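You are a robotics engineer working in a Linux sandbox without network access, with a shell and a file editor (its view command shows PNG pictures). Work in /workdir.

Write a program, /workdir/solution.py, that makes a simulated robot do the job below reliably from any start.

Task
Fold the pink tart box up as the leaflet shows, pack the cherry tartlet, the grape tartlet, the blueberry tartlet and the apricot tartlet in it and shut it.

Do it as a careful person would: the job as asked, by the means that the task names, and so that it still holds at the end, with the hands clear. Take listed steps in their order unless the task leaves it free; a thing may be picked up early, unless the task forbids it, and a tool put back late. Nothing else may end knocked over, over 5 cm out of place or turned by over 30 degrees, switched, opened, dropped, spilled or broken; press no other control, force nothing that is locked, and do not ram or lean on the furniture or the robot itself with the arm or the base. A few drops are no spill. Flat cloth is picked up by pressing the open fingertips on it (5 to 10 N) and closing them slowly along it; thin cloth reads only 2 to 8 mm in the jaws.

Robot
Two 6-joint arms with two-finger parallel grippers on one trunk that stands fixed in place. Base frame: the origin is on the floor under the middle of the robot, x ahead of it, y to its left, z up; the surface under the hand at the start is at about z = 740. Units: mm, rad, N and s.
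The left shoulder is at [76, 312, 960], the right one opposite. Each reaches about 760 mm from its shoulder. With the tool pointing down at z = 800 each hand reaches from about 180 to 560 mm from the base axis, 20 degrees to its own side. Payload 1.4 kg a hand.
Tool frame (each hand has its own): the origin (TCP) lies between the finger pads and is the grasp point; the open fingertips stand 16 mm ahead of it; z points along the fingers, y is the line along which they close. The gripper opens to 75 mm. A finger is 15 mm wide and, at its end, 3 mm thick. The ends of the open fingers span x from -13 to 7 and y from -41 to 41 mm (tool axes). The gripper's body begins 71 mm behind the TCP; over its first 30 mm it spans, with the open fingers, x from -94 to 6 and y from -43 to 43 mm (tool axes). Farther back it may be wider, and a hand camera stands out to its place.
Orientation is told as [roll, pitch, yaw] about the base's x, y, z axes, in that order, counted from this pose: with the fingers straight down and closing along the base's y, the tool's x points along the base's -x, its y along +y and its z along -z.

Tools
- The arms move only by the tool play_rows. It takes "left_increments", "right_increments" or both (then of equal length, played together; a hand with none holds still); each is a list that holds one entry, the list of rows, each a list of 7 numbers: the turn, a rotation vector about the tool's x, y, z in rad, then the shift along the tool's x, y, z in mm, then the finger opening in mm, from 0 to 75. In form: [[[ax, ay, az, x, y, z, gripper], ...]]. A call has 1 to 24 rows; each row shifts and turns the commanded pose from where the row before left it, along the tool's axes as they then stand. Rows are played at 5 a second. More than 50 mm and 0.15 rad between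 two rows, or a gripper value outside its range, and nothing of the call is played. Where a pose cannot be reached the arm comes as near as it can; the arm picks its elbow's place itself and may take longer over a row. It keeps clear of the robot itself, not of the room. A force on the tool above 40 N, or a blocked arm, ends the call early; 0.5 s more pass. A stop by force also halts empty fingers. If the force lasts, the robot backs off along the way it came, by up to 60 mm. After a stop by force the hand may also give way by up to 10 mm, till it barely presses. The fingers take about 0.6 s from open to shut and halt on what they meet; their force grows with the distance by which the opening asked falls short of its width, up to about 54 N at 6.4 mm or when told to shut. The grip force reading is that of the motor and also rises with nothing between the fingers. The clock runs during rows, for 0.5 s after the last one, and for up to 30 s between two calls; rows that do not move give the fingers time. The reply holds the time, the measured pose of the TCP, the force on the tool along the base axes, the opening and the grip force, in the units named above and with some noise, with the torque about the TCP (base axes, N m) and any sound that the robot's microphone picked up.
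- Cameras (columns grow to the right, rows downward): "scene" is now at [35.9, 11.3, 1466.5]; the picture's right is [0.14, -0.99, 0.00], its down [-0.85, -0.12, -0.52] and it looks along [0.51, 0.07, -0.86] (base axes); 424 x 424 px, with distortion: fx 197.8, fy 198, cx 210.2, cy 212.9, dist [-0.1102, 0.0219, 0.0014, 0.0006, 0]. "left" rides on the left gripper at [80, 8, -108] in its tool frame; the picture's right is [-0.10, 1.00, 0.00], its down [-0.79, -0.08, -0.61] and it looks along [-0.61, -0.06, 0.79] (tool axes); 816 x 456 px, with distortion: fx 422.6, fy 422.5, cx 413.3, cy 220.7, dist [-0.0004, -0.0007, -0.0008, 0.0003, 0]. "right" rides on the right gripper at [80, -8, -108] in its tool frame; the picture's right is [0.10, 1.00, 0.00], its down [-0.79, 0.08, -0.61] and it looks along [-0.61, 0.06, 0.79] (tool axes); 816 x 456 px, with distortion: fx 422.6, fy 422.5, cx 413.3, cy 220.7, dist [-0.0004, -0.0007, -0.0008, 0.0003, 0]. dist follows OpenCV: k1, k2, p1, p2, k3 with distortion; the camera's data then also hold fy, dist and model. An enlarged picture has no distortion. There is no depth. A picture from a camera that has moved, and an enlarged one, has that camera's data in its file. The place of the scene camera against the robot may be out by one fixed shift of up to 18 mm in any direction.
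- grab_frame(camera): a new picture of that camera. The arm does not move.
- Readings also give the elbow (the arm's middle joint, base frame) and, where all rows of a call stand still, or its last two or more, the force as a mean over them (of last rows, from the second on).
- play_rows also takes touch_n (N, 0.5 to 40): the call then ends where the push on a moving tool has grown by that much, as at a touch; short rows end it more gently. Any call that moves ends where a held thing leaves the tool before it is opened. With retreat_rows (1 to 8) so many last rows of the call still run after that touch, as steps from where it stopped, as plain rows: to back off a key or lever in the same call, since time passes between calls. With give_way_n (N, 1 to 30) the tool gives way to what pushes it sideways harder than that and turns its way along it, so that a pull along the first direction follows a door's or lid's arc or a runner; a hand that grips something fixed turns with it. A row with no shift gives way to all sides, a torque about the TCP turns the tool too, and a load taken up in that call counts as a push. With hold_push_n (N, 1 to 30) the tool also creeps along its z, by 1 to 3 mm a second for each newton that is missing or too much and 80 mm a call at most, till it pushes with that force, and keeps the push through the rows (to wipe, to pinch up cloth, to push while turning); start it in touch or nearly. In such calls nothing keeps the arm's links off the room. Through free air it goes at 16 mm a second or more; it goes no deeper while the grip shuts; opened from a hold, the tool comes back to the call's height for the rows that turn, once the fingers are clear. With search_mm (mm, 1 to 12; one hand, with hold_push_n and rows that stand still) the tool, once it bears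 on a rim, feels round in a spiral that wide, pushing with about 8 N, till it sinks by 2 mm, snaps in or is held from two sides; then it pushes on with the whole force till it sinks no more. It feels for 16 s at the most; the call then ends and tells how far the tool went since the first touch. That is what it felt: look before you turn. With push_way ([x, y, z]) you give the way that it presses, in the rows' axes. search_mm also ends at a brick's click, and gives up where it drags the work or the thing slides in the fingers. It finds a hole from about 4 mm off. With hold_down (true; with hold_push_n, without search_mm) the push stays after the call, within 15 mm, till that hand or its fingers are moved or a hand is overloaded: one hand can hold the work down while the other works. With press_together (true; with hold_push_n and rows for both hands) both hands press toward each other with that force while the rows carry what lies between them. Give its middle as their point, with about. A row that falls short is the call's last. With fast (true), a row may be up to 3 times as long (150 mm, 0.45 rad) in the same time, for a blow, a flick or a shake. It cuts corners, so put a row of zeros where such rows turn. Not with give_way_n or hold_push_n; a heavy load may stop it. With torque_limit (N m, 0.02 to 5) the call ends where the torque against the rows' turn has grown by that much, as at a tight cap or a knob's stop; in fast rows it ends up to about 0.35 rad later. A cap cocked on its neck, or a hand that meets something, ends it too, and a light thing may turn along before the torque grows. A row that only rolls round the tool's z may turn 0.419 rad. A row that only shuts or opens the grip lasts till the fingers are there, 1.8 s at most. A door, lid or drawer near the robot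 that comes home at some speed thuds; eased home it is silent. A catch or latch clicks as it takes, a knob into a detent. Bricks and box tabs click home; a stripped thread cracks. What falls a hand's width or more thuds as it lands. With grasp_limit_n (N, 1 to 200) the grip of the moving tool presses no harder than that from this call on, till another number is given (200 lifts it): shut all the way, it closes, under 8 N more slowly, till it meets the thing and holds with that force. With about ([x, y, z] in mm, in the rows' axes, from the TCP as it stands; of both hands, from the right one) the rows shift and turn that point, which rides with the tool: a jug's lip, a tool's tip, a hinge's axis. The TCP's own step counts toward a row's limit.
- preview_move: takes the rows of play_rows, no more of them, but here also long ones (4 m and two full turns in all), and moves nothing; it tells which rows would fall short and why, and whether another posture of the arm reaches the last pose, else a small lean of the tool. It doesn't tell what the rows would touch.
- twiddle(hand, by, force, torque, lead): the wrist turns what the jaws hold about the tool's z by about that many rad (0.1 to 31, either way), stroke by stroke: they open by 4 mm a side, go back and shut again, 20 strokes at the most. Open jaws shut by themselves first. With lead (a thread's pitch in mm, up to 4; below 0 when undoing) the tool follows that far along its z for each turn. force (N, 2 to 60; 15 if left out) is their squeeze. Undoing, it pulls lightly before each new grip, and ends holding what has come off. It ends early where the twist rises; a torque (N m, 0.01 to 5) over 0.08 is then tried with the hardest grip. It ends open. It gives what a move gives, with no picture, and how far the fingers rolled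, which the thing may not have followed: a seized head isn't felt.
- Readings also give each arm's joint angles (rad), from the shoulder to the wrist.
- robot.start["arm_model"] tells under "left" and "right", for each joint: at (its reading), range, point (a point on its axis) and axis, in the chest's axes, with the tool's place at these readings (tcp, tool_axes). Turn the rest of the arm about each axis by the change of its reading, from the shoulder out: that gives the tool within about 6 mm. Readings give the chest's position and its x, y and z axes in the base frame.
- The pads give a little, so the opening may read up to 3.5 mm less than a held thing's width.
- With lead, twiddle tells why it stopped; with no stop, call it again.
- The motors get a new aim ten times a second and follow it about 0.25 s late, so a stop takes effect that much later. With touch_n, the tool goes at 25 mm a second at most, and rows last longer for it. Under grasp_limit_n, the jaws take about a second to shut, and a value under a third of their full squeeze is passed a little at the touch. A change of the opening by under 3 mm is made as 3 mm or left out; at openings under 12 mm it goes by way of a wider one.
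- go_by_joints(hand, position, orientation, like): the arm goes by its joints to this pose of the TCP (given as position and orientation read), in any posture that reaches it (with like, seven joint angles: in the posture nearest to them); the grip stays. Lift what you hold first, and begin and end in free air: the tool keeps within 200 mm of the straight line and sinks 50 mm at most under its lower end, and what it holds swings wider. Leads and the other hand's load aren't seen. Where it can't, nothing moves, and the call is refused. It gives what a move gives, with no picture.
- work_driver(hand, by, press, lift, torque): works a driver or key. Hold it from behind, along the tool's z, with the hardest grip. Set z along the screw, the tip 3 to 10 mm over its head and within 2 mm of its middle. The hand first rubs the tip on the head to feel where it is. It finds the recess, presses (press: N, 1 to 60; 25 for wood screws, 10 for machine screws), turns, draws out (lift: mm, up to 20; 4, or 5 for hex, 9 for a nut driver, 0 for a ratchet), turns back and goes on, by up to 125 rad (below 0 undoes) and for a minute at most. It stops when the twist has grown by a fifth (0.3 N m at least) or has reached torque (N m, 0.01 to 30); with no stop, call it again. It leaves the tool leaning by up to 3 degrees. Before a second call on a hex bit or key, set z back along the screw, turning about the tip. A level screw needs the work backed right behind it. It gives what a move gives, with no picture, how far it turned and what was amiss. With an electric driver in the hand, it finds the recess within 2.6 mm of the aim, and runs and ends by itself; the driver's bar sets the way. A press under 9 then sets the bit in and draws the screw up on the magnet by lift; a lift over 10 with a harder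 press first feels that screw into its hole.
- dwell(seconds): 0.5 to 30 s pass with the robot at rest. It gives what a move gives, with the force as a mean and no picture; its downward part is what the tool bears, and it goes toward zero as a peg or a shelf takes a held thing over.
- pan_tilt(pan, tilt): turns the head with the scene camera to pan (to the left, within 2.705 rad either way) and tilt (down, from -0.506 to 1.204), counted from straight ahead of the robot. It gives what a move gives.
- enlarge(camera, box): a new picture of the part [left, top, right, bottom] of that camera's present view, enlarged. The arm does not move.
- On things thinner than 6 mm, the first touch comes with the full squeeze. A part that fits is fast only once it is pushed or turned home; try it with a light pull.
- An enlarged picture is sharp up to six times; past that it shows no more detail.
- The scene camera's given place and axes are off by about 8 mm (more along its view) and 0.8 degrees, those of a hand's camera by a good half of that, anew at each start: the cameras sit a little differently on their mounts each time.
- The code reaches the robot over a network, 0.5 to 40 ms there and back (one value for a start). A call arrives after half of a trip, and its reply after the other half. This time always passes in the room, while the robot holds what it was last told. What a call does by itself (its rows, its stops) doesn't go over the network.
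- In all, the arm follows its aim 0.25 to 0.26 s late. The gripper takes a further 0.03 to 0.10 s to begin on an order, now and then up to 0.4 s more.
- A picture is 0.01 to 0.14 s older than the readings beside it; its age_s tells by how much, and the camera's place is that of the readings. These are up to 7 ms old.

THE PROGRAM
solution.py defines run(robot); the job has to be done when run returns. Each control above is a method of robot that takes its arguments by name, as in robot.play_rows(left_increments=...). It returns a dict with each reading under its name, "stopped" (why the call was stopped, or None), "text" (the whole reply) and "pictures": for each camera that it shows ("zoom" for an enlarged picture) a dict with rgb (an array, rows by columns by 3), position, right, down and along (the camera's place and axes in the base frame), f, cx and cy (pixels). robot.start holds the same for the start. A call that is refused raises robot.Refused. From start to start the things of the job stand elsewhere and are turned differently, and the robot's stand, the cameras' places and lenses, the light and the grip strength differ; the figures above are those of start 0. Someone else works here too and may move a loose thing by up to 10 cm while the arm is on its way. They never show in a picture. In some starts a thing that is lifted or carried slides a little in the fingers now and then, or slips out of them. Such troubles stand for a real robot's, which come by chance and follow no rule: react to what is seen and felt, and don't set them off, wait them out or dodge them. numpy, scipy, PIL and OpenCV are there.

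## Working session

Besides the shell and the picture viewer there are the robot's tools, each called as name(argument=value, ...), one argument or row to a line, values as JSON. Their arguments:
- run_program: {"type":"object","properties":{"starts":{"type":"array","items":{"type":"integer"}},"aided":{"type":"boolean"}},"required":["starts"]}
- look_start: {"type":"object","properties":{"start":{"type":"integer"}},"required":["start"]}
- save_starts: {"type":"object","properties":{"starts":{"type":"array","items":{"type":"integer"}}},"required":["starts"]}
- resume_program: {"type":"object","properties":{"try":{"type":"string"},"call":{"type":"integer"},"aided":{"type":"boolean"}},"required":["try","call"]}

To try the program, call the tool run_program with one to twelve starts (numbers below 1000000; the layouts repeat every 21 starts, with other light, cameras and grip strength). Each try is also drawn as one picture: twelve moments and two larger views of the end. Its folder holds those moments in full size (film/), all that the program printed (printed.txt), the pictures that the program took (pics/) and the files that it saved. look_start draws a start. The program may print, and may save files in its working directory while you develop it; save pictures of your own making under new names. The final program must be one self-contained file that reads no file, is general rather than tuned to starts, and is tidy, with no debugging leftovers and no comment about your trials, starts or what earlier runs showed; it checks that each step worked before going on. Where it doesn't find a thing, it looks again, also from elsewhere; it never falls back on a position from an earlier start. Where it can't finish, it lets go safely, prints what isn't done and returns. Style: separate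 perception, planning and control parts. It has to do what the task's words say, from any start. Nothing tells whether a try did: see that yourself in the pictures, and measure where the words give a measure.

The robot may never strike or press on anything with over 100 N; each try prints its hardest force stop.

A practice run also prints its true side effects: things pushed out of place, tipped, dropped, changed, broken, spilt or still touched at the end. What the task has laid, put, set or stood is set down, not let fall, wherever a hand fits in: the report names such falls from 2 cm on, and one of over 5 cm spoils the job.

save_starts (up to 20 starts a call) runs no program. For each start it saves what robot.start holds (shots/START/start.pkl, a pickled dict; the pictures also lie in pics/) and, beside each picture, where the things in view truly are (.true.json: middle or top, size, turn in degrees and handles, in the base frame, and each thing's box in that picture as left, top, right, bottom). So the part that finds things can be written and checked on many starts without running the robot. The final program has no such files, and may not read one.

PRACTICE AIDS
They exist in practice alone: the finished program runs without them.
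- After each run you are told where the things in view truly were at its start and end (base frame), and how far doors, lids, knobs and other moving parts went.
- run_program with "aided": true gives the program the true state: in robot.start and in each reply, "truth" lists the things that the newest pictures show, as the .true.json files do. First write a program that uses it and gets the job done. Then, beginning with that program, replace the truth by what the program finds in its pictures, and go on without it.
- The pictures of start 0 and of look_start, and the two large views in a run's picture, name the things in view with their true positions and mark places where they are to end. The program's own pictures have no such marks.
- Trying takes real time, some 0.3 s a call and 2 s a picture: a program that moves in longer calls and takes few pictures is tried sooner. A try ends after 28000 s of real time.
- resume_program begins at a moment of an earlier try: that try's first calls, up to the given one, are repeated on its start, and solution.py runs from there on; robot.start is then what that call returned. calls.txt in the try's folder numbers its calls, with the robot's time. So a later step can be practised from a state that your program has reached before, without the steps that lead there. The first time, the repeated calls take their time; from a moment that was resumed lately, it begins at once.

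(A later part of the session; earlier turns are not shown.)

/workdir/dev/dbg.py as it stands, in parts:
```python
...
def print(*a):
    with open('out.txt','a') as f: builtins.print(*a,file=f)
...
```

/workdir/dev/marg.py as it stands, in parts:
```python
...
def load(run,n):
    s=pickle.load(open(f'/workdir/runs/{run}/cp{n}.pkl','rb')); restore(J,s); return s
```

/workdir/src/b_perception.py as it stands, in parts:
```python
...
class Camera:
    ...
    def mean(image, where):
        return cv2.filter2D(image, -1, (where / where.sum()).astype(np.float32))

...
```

```bash
cd /workdir && awk '/== CP 609/,0' runs/065_start1/out.txt | cut -c1-220 | tail -32; grep -E "^==" runs/065_start1/out.txt | tail -8; python3 - <<'E'
import json
t=json.load(open('shots/1/pics/000_scene.true.json'))
t=t if isinstance(t,list) else [v for v in t.values() if isinstance(v,list)][0]
for x in t: print({k:v for k,v in x.items() if k!='box'})
E
```

```text
#631 tuck_flap r[-0 6 85] e[-0 -0 -3] F[1 -3 9] g0/38 | (376,-128,1)y-4 lid=72 flap=107 
#632 tuck_flap r[-1 7 86] e[-1 0 -2] F[1 -2 -1] g0/39 | 
#633 tuck_flap r[-2 4 87] e[-2 -2 -1] F[2 0 -2] g0/38 | lid=73 
#634 tuck_flap r[-3 5 87] e[-3 -1 -1] F[5 -1 -1] g0/39 | 
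#635 tuck_flap r[-2 5 87] e[-2 -1 -1] F[4 1 0] g0/39 | 
#636 tuck_flap r[-3 7 85] e[-3 -1 2] F[-5 -5 6] g0/39 | 
#637 tuck_flap r[-3 7 84] e[-3 -1 2] F[-7 -5 7] g0/39 | 
#638 tuck_flap r[-2 7 84] e[-2 -1 1] F[-2 -7 14] g0/39 | 
#639 tuck_flap r[-1 7 79] e[-1 -3 2] F[-5 -9 17] g0/39 | (377,-128,1)y-4 lid=78 
#640 tuck_flap r[-1 8 79] e[-1 -2 2] F[-8 -10 17] g0/38 | (377,-127,1)y-4 
#641 tuck_flap r[-0 8 78] e[-0 -2 1] F[-11 -12 19] g0/39 | (378,-127,1)y-4 
#642 tuck_flap r[0 10 78] e[0 -2 7] F[-8 -14 25] g0/39 | (379,-126,1)y-4 flap=106 
#643 tuck_flap r[0 10 76] e[0 -2 4] F[-9 -16 30] g0/39 | 
reached 3
#644 tuck_flap l[-26 137 67][35 138 67] e[4 2 1] F[4 -4 -2] g60/0 | (392,-101,1)y-2 lid=91 flap=89 
  look#645 l 0.27 25 err(-7,-4,-1) 
== CP 645 t=956 tuck | (392,-101,1)y-2 NS=90 NFE=90 FFE=90 front=89 rim=91 inner=88 lid=91 flap=89 NW=97 FW=91 
#646 press_lid r[20 30 51] e[20 17 -12] F[-3 -3 3] g0/39 | (397,-97,1)y-2 lid=92 
#647 press_lid r[2 15 59] e[2 3 -4] F[0 1 -3] g0/39 | lid=93 flap=86 
#648 press_lid r[-4 11 62] e[-4 -2 -2] F[4 2 -2] g0/39 | 
#649 press_lid r[1 13 66] e[1 1 2] F[-0 -0 -0] g0/39 | 
#650 press_lid r[-2 13 62] e[-2 0 -2] F[1 -0 1] g0/39 | 
#651 press_lid r[1 13 60] e[1 0 1] F[-4 -1 2] g0/38 | 
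#652 press_lid r[-1 13 58] e[-1 -0 -1] F[-1 1 2] g0/39 | 
#653 press_lid r[-3 11 53] e[-3 -2 -1] F[0 -1 2] g0/39 | 
#654 press_lid r[3 14 54] e[3 0 0] F[-3 -2 2] g0/38 | 
#655 press_lid r[-0 14 53] e[-0 1 -1] F[4 0 -2] g0/39 | 
#656 press_lid r[-5 11 49] e[-5 -2 -4] F[3 4 5] g0/38 | (396,-98,1)y-2 lid=95 flap=85 
#658 press_lid r[4 -77 166] e[4 -0 2] F[0 0 -2] g0/39 | (395,-98,1)y-2 back=88 
  look#660 l 0.34 41 err(-10,-6,-1) 
== CP 660 t=980 press | (395,-98,1)y-2 NS=90 NFE=90 FFE=90 front=89 rim=91 inner=88 back=88 lid=95 flap=85 NW=97 
END 660 980.1 (395,-98,1)y-2 NS=90 NFE=90 FFE=90 front=89 rim=91 inner=88 back=88 lid=95 flap=85 NW=97 
== CP 410 t=634 wings | (401,-175,2)y-10 NS=90 FS=89 NFE=90 FFE=90 FBE=90 front=89 rim=91 inner=88 FW=95 
== CP 437 t=682 flap | (406,-165,2)y-10 NS=90 FS=89 FFE=90 NBE=87 FBE=90 front=89 rim=91 inner=88 flap=74 NW=97 
== CP 466 t=720 carry | (410,-166,1)y-9 NS=90 FS=89 NFE=90 FFE=90 NBE=88 FBE=90 front=89 rim=91 inner=88 FW=91 
== CP 479 t=751 near | (376,-128,1)y-4 NS=90 FS=89 NBE=87 FBE=89 back=32 lid=-2 flap=74 NW=97 FW=91 
== CP 576 t=887 pack | (376,-128,1)y-4 NS=90 FS=89 NFE=90 FFE=90 NBE=87 FBE=89 front=89 rim=91 inner=88 back=32 
== CP 609 t=926 lower | (376,-127,1)y-4 NS=90 FS=89 front=89 rim=91 inner=88 back=90 lid=67 flap=74 NW=97 FW=91 
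== CP 645 t=956 tuck | (392,-101,1)y-2 NS=90 NFE=90 FFE=90 front=89 rim=91 inner=88 lid=91 flap=89 NW=97 FW=91 
== CP 660 t=980 press | (395,-98,1)y-2 NS=90 NFE=90 FFE=90 front=89 rim=91 inner=88 back=88 lid=95 flap=85 NW=97 
{'name': 'pink tart box', 'centre': [460.0, -191.0, 742.0], 'size': [163.0, 173.0, 3.0], 'yaw': 180.0, 'tilt': 0, 'foot_top_z': [740.0, 743.0]}
{'name': 'cherry tartlet', 'centre': [558.0, 253.0, 762.0], 'size': [54.0, 53.0, 20.0], 'yaw': 159.0, 'tilt': 0, 'foot_top_z': [752.0, 772.0]}
{'name': 'grape tartlet', 'centre': [478.0, 283.0, 762.0], 'size': [54.0, 53.0, 20.0], 'yaw': -178.0, 'tilt': 0, 'foot_top_z': [752.0, 772.0]}
{'name': 'blueberry tartlet', 'centre': [523.0, 160.0, 762.0], 'size': [54.0, 53.0, 20.0], 'yaw': -155.0, 'tilt': 0, 'foot_top_z': [752.0, 772.0]}
{'name': 'apricot tartlet', 'centre': [442.0, 190.0, 762.0], 'size': [54.0, 53.0, 20.0], 'yaw': -132.0, 'tilt': 0, 'foot_top_z': [752.0, 772.0]}
{'name': 'pink tart box right front ear', 'centre': [354.0, -79.0, 741.0], 'handles': [[358.0, -56.0, 741.0]], 'moves': 'turns', 'axis': [1.0, 0.0, 0.0], 'pivot': [353.0, -108.0, 741.0], 'now': 0.0, 'shut_open': [90.0, 0.0]}
{'name': 'pink tart box right side', 'centre': [354.0, -191.0, 742.0], 'moves': 'turns', 'axis': [0.0, 1.0, 0.0], 'pivot': [378.0, -191.0, 742.0], 'now': -0.0, 'shut_open': [90.0, 0.0]}
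{'name': 'pink tart box wall top', 'centre': [460.0, -52.0, 741.0], 'moves': 'turns', 'axis': [1.0, 0.0, 0.0], 'pivot': [460.0, -56.0, 741.0], 'now': -0.0, 'shut_open': [90.0, 0.0]}
{'name': 'pink tart box front wall', 'centre': [460.0, -80.0, 741.0], 'moves': 'turns', 'axis': [1.0, 0.0, 0.0], 'pivot': [460.0, -105.0, 741.0], 'now': 0.0, 'shut_open': [90.0, 0.0]}
{'name': 'pink tart box inner wall', 'centre': [460.0, -25.0, 741.0], 'handles': [[460.0, -9.0, 741.0]], 'moves': 'turns', 'axis': [1.0, 0.0, 0.0], 'pivot': [460.0, -49.0, 741.0], 'now': -0.0, 'shut_open': [90.0, 0.0]}
{'name': 'pink tart box right back ear', 'centre': [354.0, -302.0, 742.0], 'handles': [[358.0, -323.0, 742.0]], 'moves': 'turns', 'axis': [-1.0, 0.0, 0.0], 'pivot': [353.0, -275.0, 742.0], 'now': -0.0, 'shut_open': [90.0, 0.0]}
{'name': 'pink tart box left front ear', 'centre': [566.0, -79.0, 741.0], 'handles': [[556.0, -56.0, 741.0]], 'moves': 'turns', 'axis': [1.0, 0.0, 0.0], 'pivot': [567.0, -108.0, 741.0], 'now': 0.0, 'shut_open': [90.0, 0.0]}
{'name': 'pink tart box back wall', 'centre': [460.0, -303.0, 742.0], 'moves': 'turns', 'axis': [-1.0, 0.0, 0.0], 'pivot': [460.0, -278.0, 742.0], 'now': -0.0, 'shut_open': [90.0, 0.0]}
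{'name': 'pink tart box left side', 'centre': [566.0, -192.0, 742.0], 'moves': 'turns', 'axis': [0.0, -1.0, 0.0], 'pivot': [541.0, -192.0, 742.0], 'now': -0.0, 'shut_open': [90.0, 0.0]}
{'name': 'pastry board', 'centre': [500.0, 222.0, 746.0], 'size': [160.0, 200.0, 12.0], 'yaw': 159.0, 'tilt': 0, 'foot_top_z': [740.0, 752.0]}
{'name': 'pink tart box right lid wing', 'centre': [364.0, -412.0, 741.0], 'handles': [[350.0, -423.0, 741.0]], 'moves': 'turns', 'axis': [0.0, 1.0, 0.0], 'pivot': [383.0, -409.0, 741.0], 'now': 0.0, 'shut_open': [90.0, 0.0]}
```

```bash
cd /workdir && ls tmp | head -100 | tr '\n' ' '; ls pics | head; cat runs/066_start19/printed.txt | tail -30 | cut -c1-400
```

```text
a.png b.png cal.pkl dry f.py m.png m.py scenes0.png scenes1.png t.py t2.py 
```

View /workdir/runs/066_start19/film.png

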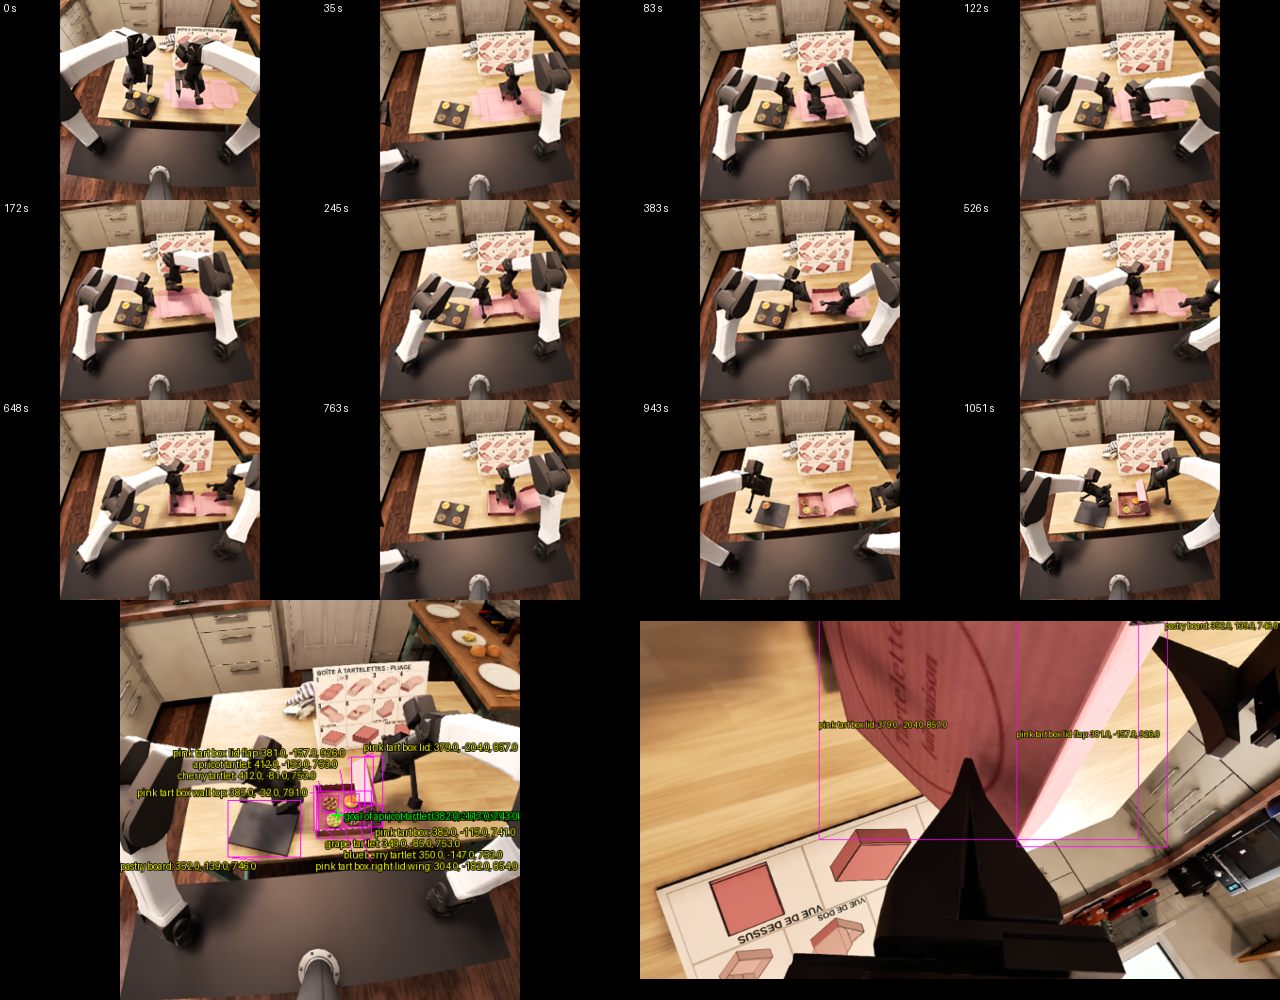

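```bash
cd /workdir && grep -h "cut short" runs/06[456]*/out.txt | cut -c1-170 | sort | uniq -c; grep -h "tarts#" runs/06[0-6]*/out.txt | python3 -c "
import sys,re,numpy as np
E=[]
for l in sys.stdin:
    for k,a,b in re.findall(r'(\w)\[([^\]]*)\]e\[([^\]]*)\]',l):
        p=np.array(a.split(),float); e=np.array(b.split(),float)
        if p[1]>40 and np.abs(e).max()<25: E.append(e)
E=np.array(E); print(len(E),E.mean(0),E.std(0),np.percentile(E[:,2],[0,5,25,50,75,95,100]))
"; grep -h -B3 -A1 "held" runs/066_start19/out.txt runs/065_start1/out.txt | cut -c1-170 | head -70
```

```text
      1 FAILED a move was cut short (row 4 (row 4: the arm would meet the robot's body; short by 3.0 mm and 0.0 rad)) ['exp:2080', 'ears:2046', 'turn_ear:1609', 'move:1316', 'dpl
      2 FAILED a move was cut short (stopped in row 1 (left hand): the held thing left the tool; the commanded pose is now the measured one) ['exp:2080', 'roll:2052', 'roll_front
      3 FAILED a move was cut short (stopped in row 3 (left hand): the force on the tool passed its limit at 40 N (the readings are from after the stop); the commanded pose is no
      1 apricot tartlet: a move was cut short (stopped in row 6 (left hand): the held thing left the tool; the commanded pose is now the measured one)
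      1 cherry tartlet: a move was cut short (stopped in row 5 (left hand): the held thing left the tool; the commanded pose is now the measured one)
      1 far side: a move was cut short (stopped in row 4 (right hand): the arm was blocked (hand on something outside); the commanded pose is now the measured one)
      3 far side: a move was cut short (stopped in row 5 (right hand): the held thing left the tool; the commanded pose is now the measured one)
      1 far side: a move was cut short (stopped in row 6 (right hand): the force on the tool passed its limit at 40 N (the readings are from after the stop); the commanded pose i
      1 far side: a move was cut short (stopped in row 7 (right hand): the held thing left the tool; the commanded pose is now the measured one)
      1 far wing: a move was cut short (row 9 (row 9: the arm would meet the robot's body; short by 5.0 mm and 0.0 rad))
      1 far wing: a move was cut short (stopped in row 16 (right hand): the held thing left the tool; the commanded pose is now the measured one)
      1 flap: a move was cut short (stopped in row 12 (right hand): the held thing left the tool; the commanded pose is now the measured one)
      2 flap: a move was cut short (stopped in row 5 (right hand): the held thing left the tool; the commanded pose is now the measured one)
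      1 near side: a move was cut short (stopped in row 4 (right hand): the force on the tool passed its limit at 40 N (the readings are from after the stop); the commanded pose 
      1 near side: a move was cut short (stopped in row 5 (right hand): the held thing left the tool; the commanded pose is now the measured one)
96 [-2.55208333 -1.23958333 -4.36458333] [7.82739552 2.77543087 3.00735138] [-16.   -9.   -6.   -4.   -3.    0.5   3. ]
#513 take_tartlet l[-124 191 33][-79 248 34] e[1 0 -1] F[-4 1 1] g72/0 | 
  tarts#516 c[297 102 765]e[ 6 -4 -6]
#517 take_tartlet l[-124 193 12][-80 250 13] e[1 3 2] F[0 2 7] g72/0 | 
  held 58.1 2.4 [292.0, 106.0, 762.0] inbox[-92.7 218.9  22. ] tilt0
  tarts#524 b[317 202 773]e[-5  0  2] c[290 105 767]e[-3 -2 -4] a[397 177 768]e[-7 -1 -3] g[370  81 766]e[-5 -1 -5]
--
#527 take_tartlet l[-125 188 34][-81 245 33] e[-2 -2 -1] F[-2 2 1] g72/0 | 
  tarts#530 c[299 103 766]e[ 6 -4 -5]
#531 take_tartlet l[-123 193 12][-79 250 13] e[-0 2 1] F[-1 0 6] g72/0 | 
  held 50.8 2.3 [294.0, 108.0, 762.0] inbox[-90.77 220.97  22.  ] tilt0
#537 set_down_tartlet l[-101 200 48][-87 217 48] e[0 0 0] F[0 1 -0] g22/0 | 
cherry tartlet: a move was cut short (stopped in row 5 (left hand): the held thing left the tool; the commanded pose is now the measured one)
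#538 get_clear l[-104 190 130][-77 221 129] e[3 -3 2] F[1 -1 -2] g42/0 | 
--
#544 take_tartlet l[-122 191 33][-77 250 34] e[2 1 -1] F[-4 1 0] g75/0 | 
  tarts#546 c[297 104 767]e[ 4 -2 -4]
#547 take_tartlet l[-128 190 13][-82 249 12] e[-3 -0 0] F[-0 0 5] g75/0 | 
  held 42.9 5.1 [296.0, 106.0, 762.0] inbox[-88.7  219.04  22.  ] tilt0
#552 set_down_tartlet l[12 21 77][55 29 77] e[5 -6 4] F[-6 6 -0] g43/5 | 
--
#565 take_tartlet l[-36 168 38][1 229 39] e[2 -2 1] F[-3 1 1] g72/0 | 
  tarts#568 g[380  79 767]e[ 5 -2 -4]
#569 take_tartlet l[-37 167 15][2 228 14] e[1 -3 1] F[1 -0 2] g72/0 | 
  held 43.3 5.7 [376.0, 82.0, 762.0] inbox[ -7.91 197.84  22.  ] tilt0
#575 set_down_tartlet l[-40 5 76][-40 49 75] e[-0 -1 2] F[-5 6 -1] g43/5 | 
--
#593 take_tartlet l[-91 193 34][-51 252 32] e[-1 -1 -2] F[-4 1 0] g72/0 | 
  tarts#596 b[325 109 766]e[ 5 -2 -5]
#597 take_tartlet l[-92 196 13][-53 256 13] e[-1 1 1] F[-0 0 5] g72/0 | 
  held 43.1 5.7 [321.0, 110.0, 762.0] inbox[-63.85 223.91  22.  ] tilt0
#602 set_down_tartlet l[-40 -55 75][-19 -17 75] e[2 -2 2] F[-5 8 -1] g43/5 | 
--
#616 take_tartlet l[2 260 34][24 329 33] e[-1 1 -1] F[-3 1 2] g72/0 | 
  tarts#619 a[411 174 765]e[ 7 -3 -6]
#620 take_tartlet l[3 260 13][24 329 13] e[-1 1 2] F[-0 0 8] g72/0 | 
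  held 51.5 2.7 [407.0, 175.0, 762.0] inbox[ 19.83 291.87  22.  ] tilt0
#626 set_down_tartlet l[11 261 46][19 283 46] e[0 0 0] F[-0 -0 0] g24/0 | 
apricot tartlet: a move was cut short (stopped in row 6 (left hand): the held thing left the tool; the commanded pose is now the measured one)
#627 get_clear l[12 249 128][26 291 128] e[4 -2 2] F[-0 -0 -2] g44/0 | 
--
#633 take_tartlet l[1 254 35][23 322 35] e[0 -2 0] F[-4 0 1] g72/0 | 
  tarts#636 a[408 172 765]e[ 7 -3 -6]
#637 take_tartlet l[-1 256 13][22 324 13] e[-1 -1 2] F[-3 -0 8] g72/0 | 
  held 46.4 2.8 [404.0, 174.0, 762.0] inbox[ 16.86 290.77  22.  ] tilt0
#643 set_down_tartlet l[18 -58 75][48 -23 75] e[-3 -3 3] F[-8 8 -2] g46/2 | 
--
#88 tilt_up r[68 4 3][109 4 33] e[4 4 -2] F[7 -0 7] g50/0 | FS=64 
#90 press_again l[0 169 4] e[1 1 1] F[0 2 19] g0/38 | (407,-186,2)y-3 FS=34 
#90 tilt_up r[71 3 8][100 2 41] e[-1 2 -1] F[0 -0 1] g44/0 | 
far side: a move was cut short (stopped in row 5 (right hand): the held thing left the tool; the commanded pose is now the measured one)
#91 get_clear r[69 8 83][111 7 132] e[4 6 3] F[-0 1 -2] g65/0 | 
--
#422 tilt_up r[-24 -276 3][-24 -324 24] e[1 -1 -2] F[-0 -2 18] g53/0 | (403,-175,2)y-10 flap=60 FW=88 
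#423 tilt_up r[-24 -278 3][-25 -314 29] e[1 -3 -3] F[-1 -3 23] g45/0 | (404,-173,2)y-10 flap=73 
#424 tilt_up r[-24 -288 7][-24 -310 35] e[0 0 0] F[-1 -0 5] g36/0 | (406,-165,2)y-10 flap=71 
flap: a move was cut short (stopped in row 5 (right hand): the held thing left the tool; the commanded pose is now the measured one)
#425 get_clear r[-21 -279 79][-22 -315 122] e[2 2 -1] F[0 -0 -2] g56/0 | (406,-164,2)y-10 flap=37 
--
#484 take_tartlet l[146 368 36][148 440 37] e[3 5 3] F[-7 1 1] g72/0 | 
  tarts#487 c[550 253 764]e[-8  0 -7]
#488 take_tartlet l[145 360 12][146 432 11] e[1 -1 2] F[-1 1 2] g72/0 | 
  held 45.5 3.9 [558.0, 255.0, 762.0] inbox[154.84 394.76  22.  ] tilt0
#494 set_down_tartlet l[9 19 76][49 40 77] e[1 -1 4] F[-5 6 0] g45/4 | 
--
#508 take_tartlet l[62 391 36][60 463 37] e[3 2 1] F[-6 -1 2] g72/0 | 
  tarts#511 g[467 283 763]e[-11   0  -8]
#512 take_tartlet l[61 385 11][59 457 11] e[2 -1 1] F[-1 1 2] g72/0 | 
  held 44.3 5.4 [478.0, 284.0, 762.0] inbox[ 73.01 418.11  22.  ] tilt0
#519 set_down_tartlet l[-35 1 80][-35 45 79] e[5 -5 6] F[-5 6 -0] g44/5 | 
--
```

```bash
cd /workdir && for r in 066_start6 066_start19; do echo $r; grep -A22 -m1 "^squeeze" runs/$r/out.txt | cut -c1-200; done; grep -B12 -A2 "FAILED" runs/066_start4/out.txt | cut -c1-200
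```

```text
066_start6
squeeze 12 24.4 11.9 (393,-189,1)y-4 NS=90 FS=90 NFE=90 FFE=90 NBE=-18 FBE=-14 front=90 rim=96 inner=62  None
squeeze 22 23.8 17.5 (393,-189,1)y-4 NS=90 FS=90 NFE=90 FFE=90 NBE=-18 FBE=-14 front=90 rim=94 inner=65  None
squeeze 35 16.5 26.6 (393,-189,1)y-4 NS=90 FS=90 NFE=90 FFE=90 NBE=-18 FBE=-14 front=90 rim=74 inner=95  None
squeeze 50 8.6 34.0 (393,-190,1)y-4 NS=90 FS=90 NFE=90 FFE=90 NBE=-18 FBE=-14 front=90 rim=68 inner=112  None
#280 seat_tabs l[0 78 14][0 86 14] e[-2 1 5] F[-4 4 23] g9/33 | 
#281 seat_tabs l[1 77 17][1 86 17] e[1 -0 3] F[4 -5 4] g9/33 | 
open (393,-190,1)y-4 NS=90 FS=90 NFE=90 FFE=90 NBE=-18 FBE=-14 front=89 rim=71 inner=96 
#283 roll_front l[-4 66 79][-4 96 78] e[-4 -2 -1] F[-1 1 -2] g30/0 | NFE=88 FFE=88 front=52 rim=56 inner=64 
#284 let_go r[4 -33 79] e[3 2 1] F[1 0 -1] g0/39 | (393,-190,2)y-4 
  look#285 l 0.47 25 err(3,-3,-0) 
FAILED roll ['exp:2080', 'roll:2053']
END 285 430.5 (393,-190,2)y-4 NS=90 FS=90 NFE=88 FFE=88 NBE=-18 FBE=-14 front=52 rim=56 inner=64 
066_start19
squeeze 12 24.4 12.2 (398,-196,1)y-3 NS=90 FS=90 NFE=90 FFE=90 NBE=-20 FBE=-14 front=90 rim=96 inner=61  None
squeeze 22 23.8 17.7 (398,-196,1)y-3 NS=90 FS=90 NFE=90 FFE=90 NBE=-20 FBE=-14 front=90 rim=94 inner=64  None
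squeeze 35 19.1 31.1 (398,-196,1)y-3 NS=90 FS=90 NFE=90 FFE=90 NBE=-20 FBE=-14 front=90 rim=80 inner=84  None
squeeze 50 8.6 43.7 (398,-197,1)y-3 NS=90 FS=90 NFE=90 FFE=90 NBE=-20 FBE=-14 front=90 rim=70 inner=110  None
   SOUND 304 heard: click, click ['heard']
#304 seat_tabs l[1 80 5][1 90 6] e[-0 1 -3] F[-2 1 20] g10/12 | rim=80 inner=100 
#305 seat_tabs l[3 79 7][2 88 7] e[2 -1 1] F[3 -4 8] g9/11 | 
open (398,-197,1)y-3 NS=90 FS=90 NFE=90 FFE=90 NBE=-20 FBE=-14 front=90 rim=80 inner=99 
#307 roll_front l[0 69 79][0 99 79] e[0 1 -1] F[-0 0 -2] g30/0 | 
#308 let_go r[-0 -35 79] e[2 2 1] F[-0 1 -2] g0/41 | (398,-197,2)y-3 
  look#309 l 0.62 30 err(6,-0,-0) 
== CP 309 t=437 roll | (398,-197,2)y-3 NS=90 FS=90 NFE=90 FFE=90 NBE=-20 FBE=-14 front=90 rim=80 inner=99 
  look#312 r 0.67 35 err(5,-1,-0) 
#313 press_rim r[37 76 64][-38 76 63] e[-0 -1 2] F[0 0 1] g75/0 | 
#318 press_rim r[-36 78 53][39 78 54] e[2 1 1] F[2 0 12] g75/0 | (398,-197,1)y-3 rim=81 inner=98 
#319 press_rim r[-37 77 51][38 77 51] e[1 0 -1] F[2 -1 23] g75/0 | front=90 rim=90 inner=89 
#320 let_go r[-34 77 128][41 77 129] e[3 -1 2] F[0 1 -2] g75/0 | (397,-197,1)y-3 front=89 
== CP 320 t=455 rim | (397,-197,1)y-3 NS=90 FS=90 NFE=90 FFE=90 NBE=-20 FBE=-14 front=89 rim=90 inner=89 
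#324 hold l[-3 12 2] e[-3 -0 -1] F[0 0 15] g0/43 | 
  look#326 r 0.52 60 err(7,-1,-0) 
#327 turn_ear r[-135 -112 23] e[-4 -2 -2] F[1 1 2] g0/46 | 
#328 turn_ear r[-120 -117 24] e[3 -3 -1] F[-2 2 0] g0/46 | NBE=-12 
#329 turn_ear r[-92 -126 27] e[10 -2 2] F[-2 2 2] g0/45 | NBE=8 
#243 roll_front l[4 81 79][3 106 40] e[4 8 -3] F[-5 7 4] g47/0 | rim=11 inner=9 
#244 roll_front l[5 77 80][4 102 40] e[5 4 -2] F[-4 7 4] g47/0 | NFE=92 rim=14 inner=11 
#245 roll_front l[4 64 78][5 95 37] e[4 -0 0] F[-3 8 4] g51/0 | NFE=96 FFE=96 rim=33 inner=12 
#246 roll_front l[2 55 74][2 92 35] e[2 -0 2] F[-5 7 5] g54/0 | rim=47 
#247 roll_front l[-1 49 65][-1 90 31] e[-1 -3 -0] F[2 3 0] g54/0 | rim=64 
#248 roll_front l[-1 48 60][-1 91 33] e[-1 -1 2] F[1 2 1] g51/0 | rim=72 
#249 roll_front l[-1 48 55][-1 95 35] e[-1 2 4] F[-4 5 5] g51/0 | FS=88 rim=79 
#250 roll_front l[-3 47 43][-3 92 30] e[-3 1 -0] F[-4 6 4] g47/0 | FS=90 NFE=92 FFE=94 rim=96 inner=11 
#251 roll_front l[-3 46 40][-2 90 32] e[-2 -1 5] F[-5 7 4] g44/1 | NFE=90 FFE=93 rim=98 inner=13 
#252 roll_front l[-2 46 34][-2 90 29] e[-2 -2 6] F[-5 8 6] g44/1 | inner=21 
#254 press_again r[1 -36 2] e[0 -1 -1] F[1 -2 23] g0/40 | FFE=92 inner=38 
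#254 roll_front l[-0 52 24][-0 89 22] e[-1 -1 -0] F[1 0 0] g37/2 | 
FAILED a move was cut short (stopped in row 1 (left hand): the held thing left the tool; the commanded pose is now the measured one) ['exp:2080', 'roll:2052', 'roll_front:1666', 'follow:1332', 'move:1
END 254 377.0 (411,-195,1)y-2 NS=90 FS=90 NFE=90 FFE=92 NBE=-17 FBE=-14 front=90 rim=98 inner=38 
```

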